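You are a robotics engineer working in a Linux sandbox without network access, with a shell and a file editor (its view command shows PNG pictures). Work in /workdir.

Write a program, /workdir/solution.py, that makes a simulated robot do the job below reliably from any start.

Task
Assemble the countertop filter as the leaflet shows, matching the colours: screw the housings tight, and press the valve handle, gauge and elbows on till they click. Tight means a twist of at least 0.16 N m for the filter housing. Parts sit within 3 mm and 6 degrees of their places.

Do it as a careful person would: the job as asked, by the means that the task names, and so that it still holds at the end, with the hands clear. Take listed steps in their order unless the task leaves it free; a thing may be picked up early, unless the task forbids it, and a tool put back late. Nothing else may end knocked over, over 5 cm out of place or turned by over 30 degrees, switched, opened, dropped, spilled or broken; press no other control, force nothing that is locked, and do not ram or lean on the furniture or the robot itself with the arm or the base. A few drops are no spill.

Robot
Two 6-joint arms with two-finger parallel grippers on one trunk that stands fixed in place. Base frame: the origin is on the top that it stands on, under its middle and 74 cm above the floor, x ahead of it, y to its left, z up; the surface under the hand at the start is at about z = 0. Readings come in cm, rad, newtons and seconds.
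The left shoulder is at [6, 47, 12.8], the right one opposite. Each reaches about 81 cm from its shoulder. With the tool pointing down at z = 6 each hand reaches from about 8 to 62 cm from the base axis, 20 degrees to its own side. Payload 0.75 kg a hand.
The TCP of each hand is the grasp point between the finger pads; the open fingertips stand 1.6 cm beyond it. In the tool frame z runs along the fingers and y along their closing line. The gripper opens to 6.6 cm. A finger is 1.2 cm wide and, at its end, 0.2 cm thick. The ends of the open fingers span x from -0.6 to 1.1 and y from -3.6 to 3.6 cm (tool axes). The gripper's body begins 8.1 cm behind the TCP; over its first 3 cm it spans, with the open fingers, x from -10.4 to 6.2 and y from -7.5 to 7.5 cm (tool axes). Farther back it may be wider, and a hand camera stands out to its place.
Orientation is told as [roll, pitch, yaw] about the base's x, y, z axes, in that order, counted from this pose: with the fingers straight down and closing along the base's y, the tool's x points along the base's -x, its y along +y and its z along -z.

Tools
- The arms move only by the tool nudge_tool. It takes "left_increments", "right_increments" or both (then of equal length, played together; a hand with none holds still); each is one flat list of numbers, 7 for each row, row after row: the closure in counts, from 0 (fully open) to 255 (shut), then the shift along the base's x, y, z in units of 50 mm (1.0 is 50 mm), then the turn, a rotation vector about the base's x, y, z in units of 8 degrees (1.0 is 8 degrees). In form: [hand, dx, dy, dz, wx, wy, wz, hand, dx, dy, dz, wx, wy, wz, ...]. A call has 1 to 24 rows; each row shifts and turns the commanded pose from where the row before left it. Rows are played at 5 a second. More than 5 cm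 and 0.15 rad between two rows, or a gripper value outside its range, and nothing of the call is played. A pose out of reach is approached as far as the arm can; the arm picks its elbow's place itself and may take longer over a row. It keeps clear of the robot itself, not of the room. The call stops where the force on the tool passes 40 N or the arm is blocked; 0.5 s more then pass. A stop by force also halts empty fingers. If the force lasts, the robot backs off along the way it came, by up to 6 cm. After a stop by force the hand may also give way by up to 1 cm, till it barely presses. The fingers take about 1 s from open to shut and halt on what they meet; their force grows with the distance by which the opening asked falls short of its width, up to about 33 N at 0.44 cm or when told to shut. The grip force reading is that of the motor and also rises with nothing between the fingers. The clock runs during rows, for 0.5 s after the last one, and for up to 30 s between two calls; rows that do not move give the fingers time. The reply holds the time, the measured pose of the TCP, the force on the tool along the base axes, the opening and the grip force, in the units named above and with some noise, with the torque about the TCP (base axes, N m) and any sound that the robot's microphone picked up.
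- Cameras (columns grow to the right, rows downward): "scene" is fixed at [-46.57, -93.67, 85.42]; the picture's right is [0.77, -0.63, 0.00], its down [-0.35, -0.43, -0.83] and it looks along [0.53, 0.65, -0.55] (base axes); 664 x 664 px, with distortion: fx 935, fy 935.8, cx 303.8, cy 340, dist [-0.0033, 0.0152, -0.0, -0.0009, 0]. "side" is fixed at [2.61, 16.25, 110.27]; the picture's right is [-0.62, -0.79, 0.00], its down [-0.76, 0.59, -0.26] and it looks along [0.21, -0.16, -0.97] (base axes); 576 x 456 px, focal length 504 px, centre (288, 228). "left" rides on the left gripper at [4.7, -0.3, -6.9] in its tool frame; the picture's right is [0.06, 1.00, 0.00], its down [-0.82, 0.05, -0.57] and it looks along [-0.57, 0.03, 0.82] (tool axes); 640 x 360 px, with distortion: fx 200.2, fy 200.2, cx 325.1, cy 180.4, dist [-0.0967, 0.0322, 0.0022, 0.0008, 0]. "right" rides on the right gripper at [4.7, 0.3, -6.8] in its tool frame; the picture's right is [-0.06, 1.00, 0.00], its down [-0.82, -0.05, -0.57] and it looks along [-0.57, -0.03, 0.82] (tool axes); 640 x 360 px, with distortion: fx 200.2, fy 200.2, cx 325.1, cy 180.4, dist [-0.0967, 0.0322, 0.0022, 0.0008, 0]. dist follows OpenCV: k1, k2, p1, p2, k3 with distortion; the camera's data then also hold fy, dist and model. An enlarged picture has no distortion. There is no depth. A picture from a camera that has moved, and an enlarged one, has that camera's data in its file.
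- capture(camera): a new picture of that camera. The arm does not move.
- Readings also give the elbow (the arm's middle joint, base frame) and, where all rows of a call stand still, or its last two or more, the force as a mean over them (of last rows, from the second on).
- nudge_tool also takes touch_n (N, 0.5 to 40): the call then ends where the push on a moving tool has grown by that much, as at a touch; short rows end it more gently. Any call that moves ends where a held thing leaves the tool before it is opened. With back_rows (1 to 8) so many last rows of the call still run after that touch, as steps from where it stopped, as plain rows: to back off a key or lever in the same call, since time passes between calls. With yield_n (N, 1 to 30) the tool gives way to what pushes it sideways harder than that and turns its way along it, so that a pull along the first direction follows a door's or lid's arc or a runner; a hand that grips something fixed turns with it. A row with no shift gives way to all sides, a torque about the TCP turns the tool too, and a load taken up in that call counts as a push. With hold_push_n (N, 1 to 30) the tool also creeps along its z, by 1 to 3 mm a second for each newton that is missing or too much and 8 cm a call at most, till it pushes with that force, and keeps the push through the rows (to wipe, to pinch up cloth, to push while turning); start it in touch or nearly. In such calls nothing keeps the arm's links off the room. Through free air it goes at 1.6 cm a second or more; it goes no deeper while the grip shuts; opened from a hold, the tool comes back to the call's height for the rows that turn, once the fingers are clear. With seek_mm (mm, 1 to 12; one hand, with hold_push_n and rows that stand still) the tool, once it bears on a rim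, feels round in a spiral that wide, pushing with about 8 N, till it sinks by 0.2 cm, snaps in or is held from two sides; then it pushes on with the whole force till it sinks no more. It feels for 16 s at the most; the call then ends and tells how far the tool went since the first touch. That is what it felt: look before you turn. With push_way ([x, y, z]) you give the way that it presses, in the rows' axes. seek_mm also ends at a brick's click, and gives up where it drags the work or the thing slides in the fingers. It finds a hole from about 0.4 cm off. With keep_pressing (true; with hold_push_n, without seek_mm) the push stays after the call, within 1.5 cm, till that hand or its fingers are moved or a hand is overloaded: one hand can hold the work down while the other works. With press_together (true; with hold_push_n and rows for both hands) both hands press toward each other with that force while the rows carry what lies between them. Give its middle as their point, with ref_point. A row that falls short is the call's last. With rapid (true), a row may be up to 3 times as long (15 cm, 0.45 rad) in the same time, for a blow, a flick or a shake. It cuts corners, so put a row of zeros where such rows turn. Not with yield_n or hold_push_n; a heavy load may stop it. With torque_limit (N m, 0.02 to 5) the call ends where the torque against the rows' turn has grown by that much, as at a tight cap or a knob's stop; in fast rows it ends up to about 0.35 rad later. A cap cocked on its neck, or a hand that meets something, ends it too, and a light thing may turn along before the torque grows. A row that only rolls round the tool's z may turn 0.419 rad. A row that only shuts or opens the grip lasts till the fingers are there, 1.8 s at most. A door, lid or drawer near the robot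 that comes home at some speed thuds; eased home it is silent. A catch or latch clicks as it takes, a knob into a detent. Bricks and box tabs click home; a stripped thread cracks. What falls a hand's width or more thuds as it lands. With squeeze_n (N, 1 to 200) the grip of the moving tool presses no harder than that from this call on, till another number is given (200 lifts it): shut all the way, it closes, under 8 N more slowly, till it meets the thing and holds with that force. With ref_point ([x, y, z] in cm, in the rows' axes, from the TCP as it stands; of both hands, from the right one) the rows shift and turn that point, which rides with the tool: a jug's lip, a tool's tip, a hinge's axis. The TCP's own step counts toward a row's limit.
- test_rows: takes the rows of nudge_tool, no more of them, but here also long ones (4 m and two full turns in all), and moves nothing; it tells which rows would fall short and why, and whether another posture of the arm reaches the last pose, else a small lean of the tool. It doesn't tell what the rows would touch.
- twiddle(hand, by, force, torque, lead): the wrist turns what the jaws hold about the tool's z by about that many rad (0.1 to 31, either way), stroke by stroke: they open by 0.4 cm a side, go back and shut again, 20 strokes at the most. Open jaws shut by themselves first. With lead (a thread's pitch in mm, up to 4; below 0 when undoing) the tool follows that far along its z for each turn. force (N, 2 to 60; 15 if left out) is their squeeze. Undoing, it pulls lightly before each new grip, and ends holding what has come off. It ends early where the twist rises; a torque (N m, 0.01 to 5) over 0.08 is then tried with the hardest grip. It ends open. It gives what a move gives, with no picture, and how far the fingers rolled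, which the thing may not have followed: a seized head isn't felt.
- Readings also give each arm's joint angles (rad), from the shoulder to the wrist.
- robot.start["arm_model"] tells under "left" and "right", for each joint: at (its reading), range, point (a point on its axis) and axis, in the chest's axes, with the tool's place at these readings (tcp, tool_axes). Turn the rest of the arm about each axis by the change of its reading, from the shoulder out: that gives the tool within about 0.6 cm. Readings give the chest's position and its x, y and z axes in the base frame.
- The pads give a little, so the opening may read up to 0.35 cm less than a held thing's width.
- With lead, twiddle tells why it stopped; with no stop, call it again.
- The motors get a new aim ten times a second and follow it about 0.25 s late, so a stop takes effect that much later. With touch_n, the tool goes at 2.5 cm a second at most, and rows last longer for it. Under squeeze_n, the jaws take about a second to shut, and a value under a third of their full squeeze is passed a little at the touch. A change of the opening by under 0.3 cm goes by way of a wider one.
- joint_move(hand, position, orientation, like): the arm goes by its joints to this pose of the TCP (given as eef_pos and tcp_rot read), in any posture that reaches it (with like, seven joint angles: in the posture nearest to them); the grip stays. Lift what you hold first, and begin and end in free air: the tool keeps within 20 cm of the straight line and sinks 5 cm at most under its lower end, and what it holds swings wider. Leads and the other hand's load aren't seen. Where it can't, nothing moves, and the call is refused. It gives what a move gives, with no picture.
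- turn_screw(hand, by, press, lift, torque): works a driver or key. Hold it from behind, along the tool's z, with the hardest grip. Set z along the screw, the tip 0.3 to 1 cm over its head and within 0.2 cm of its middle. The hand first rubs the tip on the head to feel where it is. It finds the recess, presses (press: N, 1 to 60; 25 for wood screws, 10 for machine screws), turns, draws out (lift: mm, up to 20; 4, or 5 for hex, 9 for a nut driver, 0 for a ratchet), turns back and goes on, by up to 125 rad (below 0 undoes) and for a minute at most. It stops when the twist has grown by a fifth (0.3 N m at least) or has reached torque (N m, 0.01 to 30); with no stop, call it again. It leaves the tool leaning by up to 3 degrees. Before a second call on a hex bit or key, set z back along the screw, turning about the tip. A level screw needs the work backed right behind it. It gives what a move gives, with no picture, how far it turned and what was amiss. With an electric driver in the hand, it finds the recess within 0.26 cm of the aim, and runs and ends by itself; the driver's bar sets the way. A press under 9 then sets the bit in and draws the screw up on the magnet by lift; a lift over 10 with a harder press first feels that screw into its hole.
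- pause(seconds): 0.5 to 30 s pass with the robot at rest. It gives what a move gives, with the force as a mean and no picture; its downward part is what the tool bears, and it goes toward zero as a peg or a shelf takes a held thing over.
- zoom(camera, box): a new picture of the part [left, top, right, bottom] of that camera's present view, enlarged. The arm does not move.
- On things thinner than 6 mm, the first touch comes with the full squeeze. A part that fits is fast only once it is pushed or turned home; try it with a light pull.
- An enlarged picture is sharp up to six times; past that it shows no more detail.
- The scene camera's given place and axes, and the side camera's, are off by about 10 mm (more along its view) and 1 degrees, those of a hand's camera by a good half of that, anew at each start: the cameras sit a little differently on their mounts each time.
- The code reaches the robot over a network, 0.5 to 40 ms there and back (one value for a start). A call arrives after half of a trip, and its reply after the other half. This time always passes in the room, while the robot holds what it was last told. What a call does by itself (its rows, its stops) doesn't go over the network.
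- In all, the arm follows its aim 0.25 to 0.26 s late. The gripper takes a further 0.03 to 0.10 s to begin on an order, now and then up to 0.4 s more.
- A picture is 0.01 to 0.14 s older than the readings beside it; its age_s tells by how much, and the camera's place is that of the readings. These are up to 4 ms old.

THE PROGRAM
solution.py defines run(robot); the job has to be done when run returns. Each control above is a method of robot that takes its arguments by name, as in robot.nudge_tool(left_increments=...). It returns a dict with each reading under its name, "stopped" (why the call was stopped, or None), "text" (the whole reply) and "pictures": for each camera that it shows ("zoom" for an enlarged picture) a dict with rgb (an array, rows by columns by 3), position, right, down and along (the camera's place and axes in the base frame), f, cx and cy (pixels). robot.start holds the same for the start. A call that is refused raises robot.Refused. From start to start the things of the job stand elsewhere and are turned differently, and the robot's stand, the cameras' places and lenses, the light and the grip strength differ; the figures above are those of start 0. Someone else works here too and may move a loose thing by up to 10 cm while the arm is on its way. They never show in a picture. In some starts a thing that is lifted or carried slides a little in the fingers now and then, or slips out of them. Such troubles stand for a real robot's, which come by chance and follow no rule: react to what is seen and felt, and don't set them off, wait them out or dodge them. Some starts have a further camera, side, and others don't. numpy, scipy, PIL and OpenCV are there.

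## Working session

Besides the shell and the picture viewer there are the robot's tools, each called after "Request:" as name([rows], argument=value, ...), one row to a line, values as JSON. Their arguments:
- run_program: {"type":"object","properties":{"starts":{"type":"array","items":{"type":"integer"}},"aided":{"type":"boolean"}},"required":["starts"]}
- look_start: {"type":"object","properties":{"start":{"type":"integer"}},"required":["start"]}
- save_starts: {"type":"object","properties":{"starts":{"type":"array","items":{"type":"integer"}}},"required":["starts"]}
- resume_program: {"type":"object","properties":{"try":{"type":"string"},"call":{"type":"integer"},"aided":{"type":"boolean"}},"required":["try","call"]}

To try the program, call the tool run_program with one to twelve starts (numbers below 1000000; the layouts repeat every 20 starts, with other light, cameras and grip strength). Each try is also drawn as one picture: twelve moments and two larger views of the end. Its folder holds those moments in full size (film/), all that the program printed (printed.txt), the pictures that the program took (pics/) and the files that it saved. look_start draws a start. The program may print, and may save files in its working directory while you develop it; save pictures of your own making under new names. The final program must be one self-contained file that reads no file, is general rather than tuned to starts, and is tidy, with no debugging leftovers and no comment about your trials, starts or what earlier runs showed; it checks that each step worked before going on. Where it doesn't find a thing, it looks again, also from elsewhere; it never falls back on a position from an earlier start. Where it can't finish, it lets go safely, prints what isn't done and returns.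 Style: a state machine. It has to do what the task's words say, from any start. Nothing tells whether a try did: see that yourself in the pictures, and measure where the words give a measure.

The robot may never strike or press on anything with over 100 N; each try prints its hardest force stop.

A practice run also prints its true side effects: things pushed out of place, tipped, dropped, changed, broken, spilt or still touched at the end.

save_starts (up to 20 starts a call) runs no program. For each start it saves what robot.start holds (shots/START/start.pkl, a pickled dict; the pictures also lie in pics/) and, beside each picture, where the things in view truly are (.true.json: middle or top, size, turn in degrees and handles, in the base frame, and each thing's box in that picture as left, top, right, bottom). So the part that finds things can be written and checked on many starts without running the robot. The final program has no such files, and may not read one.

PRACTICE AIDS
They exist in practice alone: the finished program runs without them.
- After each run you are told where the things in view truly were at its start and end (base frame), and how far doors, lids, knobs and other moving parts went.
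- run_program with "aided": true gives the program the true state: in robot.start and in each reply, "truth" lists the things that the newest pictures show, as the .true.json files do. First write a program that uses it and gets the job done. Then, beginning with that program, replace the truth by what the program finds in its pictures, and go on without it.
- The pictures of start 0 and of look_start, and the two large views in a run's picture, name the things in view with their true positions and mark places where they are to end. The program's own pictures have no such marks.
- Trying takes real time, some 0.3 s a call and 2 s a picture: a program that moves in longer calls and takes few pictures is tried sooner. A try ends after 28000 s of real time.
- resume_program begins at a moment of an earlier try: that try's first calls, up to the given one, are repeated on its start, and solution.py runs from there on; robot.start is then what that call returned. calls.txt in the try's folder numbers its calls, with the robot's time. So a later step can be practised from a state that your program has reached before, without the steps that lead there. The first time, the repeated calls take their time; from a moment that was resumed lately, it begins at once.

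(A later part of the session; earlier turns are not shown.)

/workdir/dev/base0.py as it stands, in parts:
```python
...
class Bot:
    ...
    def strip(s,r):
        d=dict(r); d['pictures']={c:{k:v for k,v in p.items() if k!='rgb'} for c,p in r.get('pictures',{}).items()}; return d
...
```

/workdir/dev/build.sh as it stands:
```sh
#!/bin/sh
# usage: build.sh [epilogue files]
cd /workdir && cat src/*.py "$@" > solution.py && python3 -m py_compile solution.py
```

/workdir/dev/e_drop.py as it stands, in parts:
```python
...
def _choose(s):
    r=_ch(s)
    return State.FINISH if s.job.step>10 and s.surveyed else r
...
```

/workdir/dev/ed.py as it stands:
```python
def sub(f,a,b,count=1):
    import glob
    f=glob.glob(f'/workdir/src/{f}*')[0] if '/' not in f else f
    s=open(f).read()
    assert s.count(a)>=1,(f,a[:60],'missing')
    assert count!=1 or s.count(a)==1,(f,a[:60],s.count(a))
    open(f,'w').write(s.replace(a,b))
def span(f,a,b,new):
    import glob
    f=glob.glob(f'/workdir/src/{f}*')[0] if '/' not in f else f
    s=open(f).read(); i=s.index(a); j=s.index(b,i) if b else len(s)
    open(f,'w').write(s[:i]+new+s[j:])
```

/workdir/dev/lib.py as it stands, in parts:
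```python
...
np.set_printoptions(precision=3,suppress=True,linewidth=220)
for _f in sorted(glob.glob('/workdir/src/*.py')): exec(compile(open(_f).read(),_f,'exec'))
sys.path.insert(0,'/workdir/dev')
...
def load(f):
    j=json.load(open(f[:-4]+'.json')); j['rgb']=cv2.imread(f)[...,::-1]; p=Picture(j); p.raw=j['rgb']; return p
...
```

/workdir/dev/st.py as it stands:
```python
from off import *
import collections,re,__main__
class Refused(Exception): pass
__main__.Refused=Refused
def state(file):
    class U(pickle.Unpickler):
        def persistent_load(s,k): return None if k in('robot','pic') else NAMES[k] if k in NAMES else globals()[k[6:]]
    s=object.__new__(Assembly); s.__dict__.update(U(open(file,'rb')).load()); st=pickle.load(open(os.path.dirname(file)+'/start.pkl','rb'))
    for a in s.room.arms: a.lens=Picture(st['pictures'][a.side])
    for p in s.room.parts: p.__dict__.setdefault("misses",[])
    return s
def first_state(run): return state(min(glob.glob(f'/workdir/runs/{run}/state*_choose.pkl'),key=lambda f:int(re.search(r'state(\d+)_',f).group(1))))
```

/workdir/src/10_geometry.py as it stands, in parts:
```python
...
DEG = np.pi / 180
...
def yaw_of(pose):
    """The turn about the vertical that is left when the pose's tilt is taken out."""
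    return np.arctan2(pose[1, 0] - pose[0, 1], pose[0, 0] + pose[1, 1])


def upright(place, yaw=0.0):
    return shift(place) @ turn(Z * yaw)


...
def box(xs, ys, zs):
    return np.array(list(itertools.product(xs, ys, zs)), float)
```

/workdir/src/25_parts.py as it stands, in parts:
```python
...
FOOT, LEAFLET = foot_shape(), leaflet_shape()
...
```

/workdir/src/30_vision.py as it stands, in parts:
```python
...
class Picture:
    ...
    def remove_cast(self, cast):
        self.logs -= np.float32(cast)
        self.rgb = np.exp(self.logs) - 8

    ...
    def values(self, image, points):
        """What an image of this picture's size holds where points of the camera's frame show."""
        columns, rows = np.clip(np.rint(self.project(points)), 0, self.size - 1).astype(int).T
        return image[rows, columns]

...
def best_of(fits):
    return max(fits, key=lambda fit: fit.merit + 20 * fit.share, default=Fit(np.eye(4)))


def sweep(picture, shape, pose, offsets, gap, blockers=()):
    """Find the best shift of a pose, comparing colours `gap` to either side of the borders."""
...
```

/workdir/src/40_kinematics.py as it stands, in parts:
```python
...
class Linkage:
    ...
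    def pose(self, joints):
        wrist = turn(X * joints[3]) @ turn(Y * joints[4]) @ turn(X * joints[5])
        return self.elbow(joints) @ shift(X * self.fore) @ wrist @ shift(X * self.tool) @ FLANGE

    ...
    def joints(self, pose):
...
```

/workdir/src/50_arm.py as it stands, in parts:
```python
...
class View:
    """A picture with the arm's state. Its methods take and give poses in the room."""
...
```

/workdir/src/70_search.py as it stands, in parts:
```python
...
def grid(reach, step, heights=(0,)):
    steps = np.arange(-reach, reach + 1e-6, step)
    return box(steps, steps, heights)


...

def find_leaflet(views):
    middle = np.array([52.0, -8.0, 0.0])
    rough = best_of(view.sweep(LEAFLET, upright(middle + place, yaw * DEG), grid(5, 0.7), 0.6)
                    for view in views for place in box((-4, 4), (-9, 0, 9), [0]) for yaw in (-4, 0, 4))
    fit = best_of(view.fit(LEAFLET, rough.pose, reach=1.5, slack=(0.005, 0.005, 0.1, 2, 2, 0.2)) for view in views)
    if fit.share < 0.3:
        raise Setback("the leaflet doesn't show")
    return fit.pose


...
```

```bash
cd /workdir/dev; python3 - <<'E'
from ed import *
import glob
for f in sorted(glob.glob('/workdir/src/*.py')):
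    s=open(f).read().strip('\n')+'\n'
    open(f,'w').write(s if '00_' in f else '\n\n'+s)
sub('70','''def find_leaflet(views):
    middle = np.array([52.0, -8.0, 0.0])
    rough = best_of(view.sweep(LEAFLET, upright(middle + place, yaw * DEG), grid(5, 0.7), 0.6)
                    for view in views for place in box((-4, 4), (-9, 0, 9), [0]) for yaw in (-4, 0, 4))
''','''def find_leaflet(views):
    """The leaflet stands somewhere along the table's far side, facing the robot."""
    rough = best_of(view.sweep(LEAFLET, upright(place, yaw * DEG), grid(5, 0.7), 0.6) for view in views
                    for place in box((40, 48, 56), range(-35, 36, 9), [0]) for yaw in range(-8, 9, 4))
''')
E
cat > t65.py <<'E'
from st import *
from multiprocessing import Pool
def one(run):
    room=first_state(run).room; V=[]
    for a in room.arms:
        for f in sorted(glob.glob(f'/workdir/runs/{run}/pics/*_{a.side}.png'))[:6]:
            p=load(f); p.remove_cast(a.cast); V.append(View(a,p,a.linkage.joints(p.pose@a.given_mount),6.6))
    t=time.time(); L=find_leaflet(V)
    return f"{run} {(L-room.leaflet)[:2,3].round(1)} {L[:2,3].round(0)} {yaw_of(L)/DEG:.0f} {time.time()-t:.1f}s"
if __name__=='__main__':
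    runs={}
    for d in sorted(glob.glob('/workdir/runs/0[34]*')):
        if glob.glob(d+'/state*_choose.pkl') and os.path.exists(d+'/start.pkl'): runs[int(d.split('start')[1])]=os.path.basename(d)
    runs=[r for r in runs.values() if r>='036']
    print(len(runs),sorted({int(r.split('start')[1])%20 for r in runs}))
    for r in Pool(2).map(one,runs,1): print(r)
E
export OMP_NUM_THREADS=1 OPENBLAS_NUM_THREADS=1; python3 t65.py 2>&1 | tail -70
```

```text
44 [0, 1, 2, 3, 4, 5, 6, 7, 8, 9, 10, 11, 12, 13, 14, 15, 16, 17, 18]
036_start22 [0. 0.] [54. -6.] 1 3.4s
036_start27 [0. 0.] [53. -9.] 3 3.4s
036_start40 [0. 0.] [52. -8.] -0 3.0s
036_start41 [ 0. -0.] [ 49. -15.] 0 3.9s
036_start43 [ 0. -0.] [ 52. -18.] 3 2.9s
036_start44 [-0.  0.] [ 48. -15.] 1 3.3s
036_start45 [-0.  0.] [53. -7.] 1 2.6s
036_start49 [ 0. -0.] [53.  2.] 4 3.1s
036_start51 [0. 0.] [53. -9.] 3 3.4s
036_start53 [ 0. -0.] [52. -8.] -1 3.2s
036_start56 [ 0. -0.] [52.  4.] 1 3.8s
036_start72 [-0. -0.] [49. -5.] -1 3.4s
039_start60 [0. 0.] [52. -8.] -0 3.8s
039_start61 [-0.  0.] [ 48. -14.] 1 2.7s
039_start62 [-0.  0.] [54. -6.] 2 3.1s
039_start63 [-0. -0.] [ 52. -18.] 1 3.4s
039_start64 [-0. -0.] [ 48. -14.] 1 3.2s
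039_start65 [0. 0.] [53. -7.] 2 3.0s
039_start70 [0. 0.] [53. -9.] 1 3.6s
039_start71 [0. 0.] [52. -9.] 1 3.2s
039_start73 [ 0. -0.] [53. -8.] -0 3.4s
039_start74 [-0. -0.] [52. -0.] -3 4.6s
039_start75 [0. 0.] [52. -6.] 1 3.5s
039_start77 [-0. -0.] [52. -9.] -4 3.0s
041_start102 [-0.  0.] [54. -6.] 2 3.6s
042_start120 [ 0. -0.] [52. -8.] -0 4.0s
042_start123 [-0.  0.] [ 52. -18.] 2 3.4s
042_start127 [0. 0.] [53. -9.] 3 3.2s
042_start131 [ 0. -0.] [52. -9.] 3 2.9s
042_start135 [-0. -0.] [52. -6.] 1 4.0s
043_start121 [0. 0.] [ 48. -14.] 0 2.9s
043_start124 [0. 0.] [ 48. -15.] 0 3.8s
043_start128 [0. 0.] [53. -7.] 0 3.0s
043_start132 [0. 0.] [49. -5.] -1 2.8s
043_start134 [0. 0.] [52. -0.] -3 2.7s
043_start137 [0. 0.] [52. -9.] -4 2.9s
044_start122 [0. 0.] [54. -6.] 2 2.7s
044_start125 [0. 0.] [53. -7.] 1 3.0s
044_start126 [0. 0.] [ 53. -10.] 0 3.6s
044_start129 [0. 0.] [53.  1.] 4 3.7s
044_start130 [0. 0.] [53. -9.] 1 4.5s
044_start133 [0. 0.] [52. -8.] -1 3.0s
044_start136 [0. 0.] [52.  4.] 0 4.2s
044_start138 [0. 0.] [54. -0.] -0 4.3s
```

```bash
cd /workdir; dev/build.sh; cp -r src dev/src_046; wc -l solution.py; grep -n -i -E 'truth|pickle|open\(|savez|imwrite' solution.py
```

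```text
2243 solution.py
```

Request:
run_program(starts=[211])

```text
start 211: the program ran to its end; ended at 891 s after 492 calls; force stops 0; side effects: none; picture: runs/046_start211/film.png
truly, at the start (base frame, cm): filter foot middle [34.5, -6.5, 2.7], turned -90.0 degrees; sediment cartridge middle [44.8, 19.3, 4.5], turned -75.0 degrees; carbon cartridge middle [26.7, 33.0, 4.5], turned 36.0 degrees; ceramic cartridge middle [31.1, 20.7, 4.5], turned -168.0 degrees; filter housing middle [39.3, -37.5, 5.1], turned 71.0 degrees; filter housing middle [32.4, -51.9, 4.7], turned -176.0 degrees; filter housing middle [9.9, -31.6, 4.7], turned -146.0 degrees; valve handle middle [30.9, -39.4, 1.2], turned 5.0 degrees; pressure gauge middle [38.3, 14.2, 1.8], turned 88.0 degrees; red elbow middle [19.5, 35.2, 1.6], turned 35.0 degrees; blue elbow middle [44.3, 4.6, 1.6], turned 99.0 degrees; teal parts tray middle [35.5, 24.0, 0.7], turned -90.0 degrees; beige parts tray middle [35.5, -37.0, 0.6], turned -90.0 degrees; filter leaflet middle [62.2, -8.4, 13.3], turned -88.0 degrees
truly, at the end (base frame, cm): filter foot middle [34.5, -6.6, 2.7], turned -90.0 degrees; sediment cartridge middle [37.3, 2.2, 7.1], turned -112.0 degrees; carbon cartridge middle [37.3, -6.5, 7.1], turned -53.0 degrees; ceramic cartridge middle [37.3, -15.4, 7.1], turned 29.0 degrees; filter housing middle [37.3, -15.4, 7.7], turned 91.0 degrees; filter housing middle [37.3, -6.6, 7.7], turned -147.0 degrees; filter housing middle [37.3, 2.2, 7.7], turned 38.0 degrees; valve handle middle [30.3, -2.1, 4.3], turned -91.0 degrees; pressure gauge middle [30.3, -10.9, 4.9], turned -89.0 degrees; red elbow middle [29.8, 5.7, 5.1], turned -91.0 degrees; blue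 elbow middle [29.7, -18.8, 5.1], turned -90.0 degrees; beige parts tray middle [35.5, -37.0, 0.6], turned -90.0 degrees; teal parts tray middle [35.5, 24.0, 0.7], turned -90.0 degrees; blue checked towel middle [42.7, -69.3, 1.6], its own corners [[29.2, -68.2, 0.1], [33.7, -75.6, 0.5], [56.6, -68.1, 0.3], [46.4, -55.6, 0.1]], 30% lying open; green napkin middle [14.7, -68.6, 1.8], its own corners [[11.7, -67.0, 0.1], [10.7, -79.1, 1.0], [24.3, -68.1, 5.1], [21.7, -60.9, 0.1]], 30% lying open
housing of the carbon cartridge, approach: the part isn't where it was
blue elbow, grasp: the fingers don't get round the part
The filter is assembled.
```

Request:
run_program(starts=[212,213,214,215,216,217,218,219,220])

```text
start 212: the program ran to its end; ended at 907 s after 527 calls; force stops 0; side effects: none; picture: runs/047_start212/film.png
truly, at the start (base frame, cm): filter foot middle [38.0, -8.2, 2.7], turned -87.0 degrees; sediment cartridge middle [36.3, 13.5, 4.5], turned -162.0 degrees; carbon cartridge middle [29.5, 39.7, 4.1], turned 116.0 degrees; ceramic cartridge middle [33.2, 29.8, 4.5], turned -95.0 degrees; filter housing middle [11.5, -7.7, 4.7], turned 99.0 degrees; filter housing middle [12.3, -20.9, 4.7], turned 148.0 degrees; filter housing middle [32.8, -42.5, 5.1], turned -133.0 degrees; valve handle middle [22.2, -40.9, 1.2], turned -40.0 degrees; pressure gauge middle [9.6, 19.8, 1.4], turned 41.0 degrees; red elbow middle [23.9, 27.9, 2.0], turned -41.0 degrees; blue elbow middle [6.7, 6.1, 1.6], turned 22.0 degrees; teal parts tray middle [30.5, 22.8, 0.7], turned -92.0 degrees; filter leaflet middle [58.0, -5.3, 13.3], turned -91.0 degrees; beige parts tray middle [29.4, -39.0, 0.6], turned -93.0 degrees
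truly, at the end (base frame, cm): filter foot middle [38.0, -8.2, 2.7], turned -87.0 degrees; sediment cartridge middle [40.3, 0.6, 7.1], turned 102.0 degrees; carbon cartridge middle [40.8, -8.1, 7.1], turned -21.0 degrees; ceramic cartridge middle [41.3, -16.9, 7.1], turned -119.0 degrees; filter housing middle [40.3, 0.7, 7.7], turned 126.0 degrees; filter housing middle [41.2, -16.9, 7.7], turned 131.0 degrees; filter housing middle [40.8, -8.1, 7.7], turned -88.0 degrees; valve handle middle [33.6, -4.0, 4.3], turned 93.0 degrees; pressure gauge middle [34.0, -12.8, 4.9], turned -88.0 degrees; red elbow middle [32.6, 3.7, 5.1], turned -87.0 degrees; blue elbow middle [33.9, -20.6, 5.1], turned -87.0 degrees; beige parts tray middle [29.4, -39.0, 0.6], turned -93.0 degrees; teal parts tray middle [30.5, 22.8, 0.7], turned -92.0 degrees; blue checked towel middle [37.7, -69.3, 1.6], its own corners [[24.2, -68.2, 0.1], [28.7, -75.6, 0.5], [51.6, -68.1, 0.3], [41.4, -55.6, 0.1]], 30% lying open; green napkin middle [9.7, -68.6, 1.8], its own corners [[6.7, -67.0, 0.1], [5.7, -79.1, 1.0], [19.3, -68.1, 5.1], [16.7, -60.9, 0.1]], 30% lying open
The filter is assembled.

start 213: the program ran to its end; ended at 816 s after 471 calls; force stops 0; side effects: none; picture: runs/047_start213/film.png
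truly, at the start (base frame, cm): filter foot middle [34.5, -6.5, 2.7], turned -90.0 degrees; sediment cartridge middle [30.5, 28.5, 4.5], turned -179.0 degrees; carbon cartridge middle [19.3, 24.9, 4.1], turned -172.0 degrees; ceramic cartridge middle [52.3, 20.3, 4.1], turned 141.0 degrees; filter housing middle [20.5, -14.9, 4.7], turned 61.0 degrees; filter housing middle [36.3, -47.7, 5.1], turned 166.0 degrees; filter housing middle [35.8, -34.8, 5.1], turned -66.0 degrees; valve handle middle [47.1, -11.4, 0.8], turned 98.0 degrees; pressure gauge middle [16.9, 0.1, 1.4], turned 152.0 degrees; red elbow middle [23.5, 9.2, 1.6], turned 123.0 degrees; blue elbow middle [46.1, 33.8, 2.0], turned -137.0 degrees; teal parts tray middle [35.5, 24.0, 0.7], turned -90.0 degrees; filter leaflet middle [62.2, -7.9, 13.3], turned -91.0 degrees; beige parts tray middle [34.6, -39.8, 0.6], turned -95.0 degrees
truly, at the end (base frame, cm): filter foot middle [34.5, -6.5, 2.7], turned -90.0 degrees; sediment cartridge middle [37.3, 2.3, 7.1], turned 168.0 degrees; carbon cartridge middle [37.3, -6.4, 7.1], turned 104.0 degrees; ceramic cartridge middle [37.3, -15.3, 7.1], turned 37.0 degrees; filter housing middle [37.3, 2.3, 7.7], turned -21.0 degrees; filter housing middle [37.3, -6.5, 7.7], turned -128.0 degrees; filter housing middle [37.3, -15.3, 7.7], turned 16.0 degrees; valve handle middle [30.3, -2.1, 4.3], turned -90.0 degrees; pressure gauge middle [30.3, -10.9, 4.9], turned -90.0 degrees; red elbow middle [29.8, 5.7, 5.1], turned -90.0 degrees; blue elbow middle [29.8, -18.7, 5.1], turned -90.0 degrees; beige parts tray middle [34.6, -39.8, 0.6], turned -95.0 degrees; teal parts tray middle [35.5, 24.0, 0.7], turned -90.0 degrees; blue checked towel middle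 [42.7, -69.3, 1.6], its own corners [[29.2, -68.2, 0.1], [33.7, -75.6, 0.5], [56.6, -68.1, 0.3], [46.4, -55.6, 0.1]], 30% lying open; green napkin middle [14.7, -68.6, 1.8], its own corners [[11.7, -67.0, 0.1], [10.7, -79.1, 1.0], [24.3, -68.1, 5.1], [21.7, -60.9, 0.1]], 30% lying open
The filter is assembled.

start 214: the program ran to its end; ended at 834 s after 501 calls; force stops 0; side effects: none; picture: runs/047_start214/film.png
truly, at the start (base frame, cm): filter foot middle [39.3, -8.3, 2.7], turned 94.0 degrees; sediment cartridge middle [11.2, 26.3, 4.1], turned 109.0 degrees; carbon cartridge middle [53.4, 31.6, 4.1], turned 178.0 degrees; ceramic cartridge middle [20.1, 39.6, 4.1], turned -54.0 degrees; filter housing middle [25.5, -18.2, 4.7], turned -138.0 degrees; filter housing middle [18.9, -40.0, 4.7], turned 55.0 degrees; filter housing middle [38.7, -41.6, 5.1], turned 60.0 degrees; valve handle middle [45.0, -39.3, 1.2], turned -98.0 degrees; pressure gauge middle [17.4, -2.4, 1.4], turned 47.0 degrees; red elbow middle [39.6, 39.3, 1.6], turned -22.0 degrees; blue elbow middle [46.1, 19.1, 2.0], turned -2.0 degrees; beige parts tray middle [35.6, -37.0, 0.6], turned -90.0 degrees; teal parts tray middle [35.5, 24.0, 0.7], turned -90.0 degrees; blue checked towel middle [42.7, -69.3, 1.6], its own corners [[29.2, -68.2, 0.1], [33.7, -75.6, 0.5], [56.6, -68.1, 0.3], [46.4, -55.6, 0.1]], 30% lying open; filter leaflet middle [61.4, -0.2, 13.3], turned -93.0 degrees; green napkin middle [14.7, -68.6, 1.8], its own corners [[11.7, -67.0, 0.1], [10.7, -79.1, 1.0], [24.3, -68.1, 5.1], [21.7, -60.9, 0.1]], 30% lying open
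truly, at the end (base frame, cm): filter foot middle [39.2, -8.4, 2.7], turned 94.0 degrees; sediment cartridge middle [37.0, -17.3, 7.1], turned 7.0 degrees; carbon cartridge middle [36.5, -8.5, 7.1], turned 138.0 degrees; ceramic cartridge middle [35.9, 0.3, 7.1], turned 100.0 degrees; filter housing middle [36.4, -8.5, 7.7], turned -118.0 degrees; filter housing middle [35.9, 0.2, 7.7], turned -88.0 degrees; filter housing middle [37.0, -17.3, 7.7], turned 133.0 degrees; valve handle middle [43.7, -12.5, 4.3], turned 94.0 degrees; pressure gauge middle [43.1, -3.7, 4.9], turned 94.0 degrees; red elbow middle [44.7, -20.2, 5.1], turned 94.0 degrees; blue elbow middle [43.2, 4.1, 5.1], turned 94.0 degrees; beige parts tray middle [35.6, -37.0, 0.6], turned -90.0 degrees; teal parts tray middle [35.5, 24.0, 0.7], turned -90.0 degrees; blue checked towel middle [42.7, -69.3, 1.6], its own corners [[29.2, -68.2, 0.1], [33.7, -75.6, 0.5], [56.6, -68.1, 0.3], [46.4, -55.6, 0.1]], 30% lying open; green napkin middle [14.7, -68.6, 1.8], its own corners [[11.7, -67.0, 0.1], [10.7, -79.1, 1.0], [24.3, -68.1, 5.1], [21.7, -60.9, 0.1]], 30% lying open
The filter is assembled.

start 215: the program ran to its end; ended at 815 s after 461 calls; force stops 0; side effects: none; picture: runs/047_start215/film.png
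truly, at the start (base frame, cm): filter foot middle [20.8, -5.8, 2.7], turned 119.0 degrees; sediment cartridge middle [18.7, 19.8, 4.1], turned 132.0 degrees; carbon cartridge middle [45.4, -1.9, 4.1], turned -167.0 degrees; ceramic cartridge middle [49.3, 39.2, 4.1], turned 141.0 degrees; filter housing middle [37.3, -45.7, 5.1], turned -66.0 degrees; filter housing middle [48.0, -45.7, 5.1], turned -64.0 degrees; filter housing middle [44.9, -22.7, 4.7], turned 148.0 degrees; valve handle middle [20.1, -34.7, 0.8], turned 80.0 degrees; pressure gauge middle [23.2, 36.8, 1.4], turned -128.0 degrees; red elbow middle [37.2, 20.3, 2.0], turned 154.0 degrees; blue elbow middle [23.3, 27.5, 2.0], turned -1.0 degrees; teal parts tray middle [35.5, 24.0, 0.7], turned -90.0 degrees; filter leaflet middle [61.5, -6.5, 13.3], turned -90.0 degrees; beige parts tray middle [39.3, -40.6, 0.6], turned -90.0 degrees
truly, at the end (base frame, cm): filter foot middle [20.8, -5.8, 2.7], turned 119.0 degrees; sediment cartridge middle [22.7, -14.9, 7.1], turned 13.0 degrees; carbon cartridge middle [18.4, -7.1, 7.1], turned -178.0 degrees; ceramic cartridge middle [14.0, 0.5, 7.1], turned 20.0 degrees; filter housing middle [14.0, 0.5, 7.7], turned -24.0 degrees; filter housing middle [18.4, -7.2, 7.7], turned 23.0 degrees; filter housing middle [22.7, -14.8, 7.7], turned -145.0 degrees; valve handle middle [26.6, -7.6, 4.3], turned -61.0 degrees; pressure gauge middle [22.3, 0.1, 4.9], turned 120.0 degrees; red elbow middle [30.9, -14.1, 5.1], turned 120.0 degrees; blue elbow middle [18.9, 7.2, 5.1], turned 119.0 degrees; beige parts tray middle [39.3, -40.6, 0.6], turned -90.0 degrees; teal parts tray middle [35.5, 24.0, 0.7], turned -90.0 degrees; blue checked towel middle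 [42.7, -69.3, 1.6], its own corners [[29.2, -68.2, 0.1], [33.7, -75.6, 0.5], [56.6, -68.1, 0.3], [46.4, -55.6, 0.1]], 30% lying open; green napkin middle [14.7, -68.6, 1.8], its own corners [[11.7, -67.0, 0.1], [10.7, -79.1, 1.0], [24.3, -68.1, 5.1], [21.7, -60.9, 0.1]], 30% lying open
blue elbow, approach: the part isn't where it was
The filter is assembled.

start 216: the program ran to its end; ended at 1009 s after 556 calls; force stops 0; side effects: none; picture: runs/047_start216/film.png
truly, at the start (base frame, cm): filter foot middle [34.0, -6.6, 2.7], turned 2.0 degrees; sediment cartridge middle [24.3, 17.7, 4.5], turned 86.0 degrees; carbon cartridge middle [19.9, 38.1, 4.1], turned 58.0 degrees; ceramic cartridge middle [12.8, 18.7, 4.1], turned 120.0 degrees; filter housing middle [13.6, -33.3, 4.7], turned 77.0 degrees; filter housing middle [26.8, -41.2, 5.1], turned 53.0 degrees; filter housing middle [37.0, -33.5, 5.1], turned 165.0 degrees; valve handle middle [47.3, -37.4, 1.2], turned 134.0 degrees; pressure gauge middle [27.5, 30.6, 1.8], turned -33.0 degrees; red elbow middle [20.2, 6.8, 1.6], turned 12.0 degrees; blue elbow middle [47.9, 9.0, 1.6], turned 142.0 degrees; teal parts tray middle [35.5, 24.0, 0.7], turned -90.0 degrees; filter leaflet middle [61.2, 4.3, 13.3], turned -88.0 degrees; beige parts tray middle [36.3, -36.7, 0.6], turned -92.0 degrees
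truly, at the end (base frame, cm): filter foot middle [33.9, -6.6, 2.7], turned 1.0 degrees; sediment cartridge middle [25.1, -4.1, 7.1], turned 62.0 degrees; carbon cartridge middle [33.9, -3.8, 7.1], turned -106.0 degrees; ceramic cartridge middle [42.6, -3.6, 7.1], turned 116.0 degrees; filter housing middle [25.1, -4.0, 7.7], turned -4.0 degrees; filter housing middle [33.9, -3.8, 7.7], turned -136.0 degrees; filter housing middle [42.7, -3.6, 7.7], turned -147.0 degrees; valve handle middle [29.6, -10.9, 4.3], turned 1.0 degrees; pressure gauge middle [38.4, -10.7, 4.9], turned 2.0 degrees; red elbow middle [21.9, -11.6, 5.1], turned 1.0 degrees; blue elbow middle [46.2, -11.0, 5.1], turned 1.0 degrees; beige parts tray middle [37.3, -36.8, 0.6], turned -91.0 degrees; teal parts tray middle [35.5, 24.0, 0.7], turned -90.0 degrees; blue checked towel middle [42.7, -69.3, 1.6], its own corners [[29.3, -68.2, 0.1], [33.7, -75.6, 0.5], [56.6, -68.1, 0.3], [46.5, -55.6, 0.1]], 30% lying open; green napkin middle [14.8, -68.6, 1.8], its own corners [[11.7, -67.0, 0.1], [10.7, -79.1, 1.0], [24.3, -68.1, 5.1], [21.8, -60.9, 0.1]], 30% lying open
housing of the sediment cartridge, approach: the part isn't where it was
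valve handle, grasp: the fingers don't get round the part
The filter is assembled.

start 217: the program ran to its end; ended at 782 s after 443 calls; force stops 0; side effects: none; picture: runs/047_start217/film.png
truly, at the start (base frame, cm): filter foot middle [34.5, -6.5, 2.7], turned -90.0 degrees; sediment cartridge middle [38.7, 14.4, 4.5], turned -31.0 degrees; carbon cartridge middle [11.8, 27.5, 4.1], turned -82.0 degrees; ceramic cartridge middle [35.2, 31.9, 4.5], turned -123.0 degrees; filter housing middle [20.3, -16.7, 4.7], turned -24.0 degrees; filter housing middle [45.9, -39.5, 5.1], turned 72.0 degrees; filter housing middle [40.9, -29.5, 5.1], turned 121.0 degrees; valve handle middle [12.1, -28.0, 0.8], turned -25.0 degrees; pressure gauge middle [46.5, -6.6, 1.4], turned 101.0 degrees; red elbow middle [23.3, -3.8, 1.6], turned 153.0 degrees; blue elbow middle [14.0, 9.1, 1.6], turned -113.0 degrees; beige parts tray middle [35.5, -37.0, 0.6], turned -90.0 degrees; teal parts tray middle [35.9, 23.1, 0.7], turned -89.0 degrees; filter leaflet middle [62.0, -9.3, 13.3], turned -93.0 degrees
truly, at the end (base frame, cm): filter foot middle [34.5, -6.5, 2.7], turned -90.0 degrees; sediment cartridge middle [37.3, 2.4, 7.1], turned -118.0 degrees; carbon cartridge middle [37.3, -6.6, 7.1], turned -149.0 degrees; ceramic cartridge middle [37.3, -15.4, 7.1], turned 124.0 degrees; filter housing middle [37.3, -15.3, 7.7], turned -52.0 degrees; filter housing middle [37.3, -6.5, 7.7], turned 99.0 degrees; filter housing middle [37.3, 2.3, 7.7], turned -9.0 degrees; valve handle middle [30.3, -2.1, 4.3], turned -90.0 degrees; pressure gauge middle [30.3, -10.9, 4.9], turned -89.0 degrees; red elbow middle [29.8, 5.7, 5.1], turned -90.0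 degrees; blue elbow middle [29.8, -18.7, 5.1], turned -90.0 degrees; beige parts tray middle [35.5, -37.0, 0.6], turned -90.0 degrees; teal parts tray middle [35.9, 23.1, 0.7], turned -89.0 degrees; blue checked towel middle [42.7, -69.3, 1.6], its own corners [[29.2, -68.2, 0.1], [33.7, -75.6, 0.5], [56.6, -68.1, 0.3], [46.4, -55.6, 0.1]], 30% lying open; green napkin middle [14.7, -68.6, 1.8], its own corners [[11.7, -67.0, 0.1], [10.7, -79.1, 1.0], [24.3, -68.1, 5.1], [21.7, -60.9, 0.1]], 30% lying open
The filter is assembled.

start 218: the program ran to its end; ended at 916 s after 499 calls; force stops 0; side effects: none; picture: runs/047_start218/film.png
truly, at the start (base frame, cm): filter foot middle [34.5, -6.5, 2.7], turned -90.0 degrees; sediment cartridge middle [33.0, 24.8, 4.5], turned -172.0 degrees; carbon cartridge middle [53.9, 31.9, 4.1], turned 56.0 degrees; ceramic cartridge middle [26.4, 39.5, 4.1], turned 78.0 degrees; filter housing middle [20.3, -7.4, 4.7], turned 105.0 degrees; filter housing middle [24.8, -36.8, 5.1], turned -43.0 degrees; filter housing middle [39.1, -34.5, 5.1], turned -26.0 degrees; valve handle middle [42.0, -47.6, 1.2], turned 150.0 degrees; pressure gauge middle [46.9, -9.3, 1.4], turned 159.0 degrees; red elbow middle [42.6, 23.6, 2.0], turned -91.0 degrees; blue elbow middle [40.7, 17.0, 2.0], turned 60.0 degrees; teal parts tray middle [35.5, 24.0, 0.7], turned -90.0 degrees; beige parts tray middle [34.4, -38.6, 0.6], turned -94.0 degrees; filter leaflet middle [62.8, -0.8, 13.3], turned -91.0 degrees
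truly, at the end (base frame, cm): filter foot middle [34.5, -6.5, 2.7], turned -90.0 degrees; sediment cartridge middle [37.3, 2.3, 7.1], turned -158.0 degrees; carbon cartridge middle [37.3, -6.6, 7.1], turned 6.0 degrees; ceramic cartridge middle [37.3, -15.3, 7.1], turned -44.0 degrees; filter housing middle [37.3, 2.3, 7.7], turned 118.0 degrees; filter housing middle [37.3, -15.3, 7.7], turned 33.0 degrees; filter housing middle [37.3, -6.5, 7.7], turned -3.0 degrees; valve handle middle [30.3, -2.1, 4.3], turned 90.0 degrees; pressure gauge middle [30.3, -10.9, 4.9], turned -90.0 degrees; red elbow middle [29.8, 5.7, 5.1], turned -90.0 degrees; blue elbow middle [29.7, -18.7, 5.1], turned -90.0 degrees; beige parts tray middle [34.5, -38.3, 0.6], turned -94.0 degrees; teal parts tray middle [35.5, 24.0, 0.7], turned -90.0 degrees; blue checked towel middle [42.7, -69.3, 1.6], its own corners [[29.2, -68.2, 0.1], [33.7, -75.6, 0.5], [56.6, -68.1, 0.3], [46.4, -55.6, 0.1]], 30% lying open; green napkin middle [14.7, -68.6, 1.8], its own corners [[11.7, -67.0, 0.1], [10.7, -79.1, 1.0], [24.3, -68.1, 5.1], [21.7, -60.9, 0.1]], 30% lying open
gauge, approach: the part isn't where it was
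gauge, set_down: the part has turned in the fingers
The filter is assembled.

start 219: the program ran to its end; ended at 831 s after 470 calls; force stops 0; side effects: none; picture: runs/047_start219/film.png
truly, at the start (base frame, cm): filter foot middle [21.4, -6.1, 2.7], turned 91.0 degrees; sediment cartridge middle [53.8, 35.5, 4.1], turned -27.0 degrees; carbon cartridge middle [11.6, 33.8, 4.1], turned 168.0 degrees; ceramic cartridge middle [29.9, 28.2, 4.5], turned 139.0 degrees; filter housing middle [28.9, -51.8, 4.7], turned 175.0 degrees; filter housing middle [26.3, -38.9, 5.1], turned 59.0 degrees; filter housing middle [44.7, -29.9, 5.1], turned 156.0 degrees; valve handle middle [21.5, -49.7, 0.8], turned -52.0 degrees; pressure gauge middle [43.6, 22.5, 1.8], turned 8.0 degrees; red elbow middle [29.1, 14.1, 2.0], turned 105.0 degrees; blue elbow middle [19.2, 27.5, 1.6], turned -123.0 degrees; teal parts tray middle [35.5, 24.0, 0.7], turned -90.0 degrees; beige parts tray middle [35.3, -34.9, 0.6], turned -91.0 degrees; filter leaflet middle [61.8, -7.2, 13.3], turned -90.0 degrees
truly, at the end (base frame, cm): filter foot middle [21.3, -6.1, 2.7], turned 91.0 degrees; sediment cartridge middle [18.7, -15.0, 7.1], turned -86.0 degrees; carbon cartridge middle [18.6, -6.1, 7.1], turned -65.0 degrees; ceramic cartridge middle [18.4, 2.7, 7.1], turned 50.0 degrees; filter housing middle [18.5, -6.1, 7.7], turned -137.0 degrees; filter housing middle [18.7, -14.9, 7.7], turned 131.0 degrees; filter housing middle [18.4, 2.6, 7.7], turned 154.0 degrees; valve handle middle [25.6, -10.4, 4.3], turned -90.0 degrees; pressure gauge middle [25.5, -1.6, 4.9], turned 91.0 degrees; red elbow middle [26.3, -18.2, 5.1], turned 91.0 degrees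; blue elbow middle [25.9, 6.2, 5.1], turned 90.0 degrees; beige parts tray middle [35.3, -34.9, 0.6], turned -91.0 degrees; teal parts tray middle [35.5, 24.0, 0.7], turned -90.0 degrees; blue checked towel middle [42.7, -69.3, 1.6], its own corners [[29.3, -68.2, 0.1], [33.7, -75.6, 0.5], [56.6, -68.1, 0.3], [46.5, -55.6, 0.1]], 30% lying open; green napkin middle [14.8, -68.6, 1.8], its own corners [[11.7, -67.0, 0.1], [10.7, -79.1, 1.0], [24.3, -68.1, 5.1], [21.8, -60.9, 0.1]], 30% lying open
valve handle, approach: the part isn't where it was
The filter is assembled.

start 220: the program ran to its end; ended at 756 s after 414 calls; force stops 0; side effects: none; picture: runs/047_start220/film.png
truly, at the start (base frame, cm): filter foot middle [29.8, -2.7, 2.7], turned 177.0 degrees; sediment cartridge middle [28.6, 18.0, 4.5], turned 111.0 degrees; carbon cartridge middle [41.2, 18.5, 4.5], turned -157.0 degrees; ceramic cartridge middle [45.6, 25.9, 4.5], turned 139.0 degrees; filter housing middle [36.7, -17.0, 4.7], turned -104.0 degrees; filter housing middle [27.9, -47.1, 5.1], turned 162.0 degrees; filter housing middle [20.4, -22.2, 4.7], turned 6.0 degrees; valve handle middle [19.1, -14.0, 0.8], turned 7.0 degrees; pressure gauge middle [21.7, 21.1, 1.4], turned 147.0 degrees; red elbow middle [45.5, 39.7, 1.6], turned -81.0 degrees; blue elbow middle [16.4, 9.8, 1.6], turned 104.0 degrees; teal parts tray middle [36.3, 23.0, 0.7], turned -90.0 degrees; filter leaflet middle [61.3, -7.8, 13.3], turned -90.0 degrees; beige parts tray middle [32.8, -41.7, 0.6], turned -93.0 degrees
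truly, at the end (base frame, cm): filter foot middle [29.8, -2.7, 2.7], turned 177.0 degrees; sediment cartridge middle [38.4, -6.0, 7.1], turned 77.0 degrees; carbon cartridge middle [29.6, -5.6, 7.1], turned 168.0 degrees; ceramic cartridge middle [20.9, -5.1, 7.1], turned 56.0 degrees; filter housing middle [29.7, -5.5, 7.7], turned -10.0 degrees; filter housing middle [38.4, -6.0, 7.7], turned 71.0 degrees; filter housing middle [20.9, -5.0, 7.7], turned -91.0 degrees; valve handle middle [34.4, 1.2, 4.3], turned 177.0 degrees; pressure gauge middle [25.7, 1.7, 4.9], turned 176.0 degrees; red elbow middle [42.3, 1.3, 5.1], turned 177.0 degrees; blue elbow middle [17.9, 2.7, 5.1], turned 177.0 degrees; beige parts tray middle [32.8, -41.7, 0.6], turned -93.0 degrees; teal parts tray middle [36.3, 23.0, 0.7], turned -90.0 degrees; blue checked towel middle [42.7, -69.3, 1.6], its own corners [[29.2, -68.2, 0.1], [33.7, -75.6, 0.5], [56.6, -68.1, 0.3], [46.4, -55.6, 0.1]], 30% lying open; green napkin middle [14.7, -68.6, 1.8], its own corners [[11.7, -67.0, 0.1], [10.7, -79.1, 1.0], [24.3, -68.1, 5.1], [21.7, -60.9, 0.1]], 30% lying open
housing of the sediment cartridge, aim: the part has turned in the fingers
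The filter is assembled.
```

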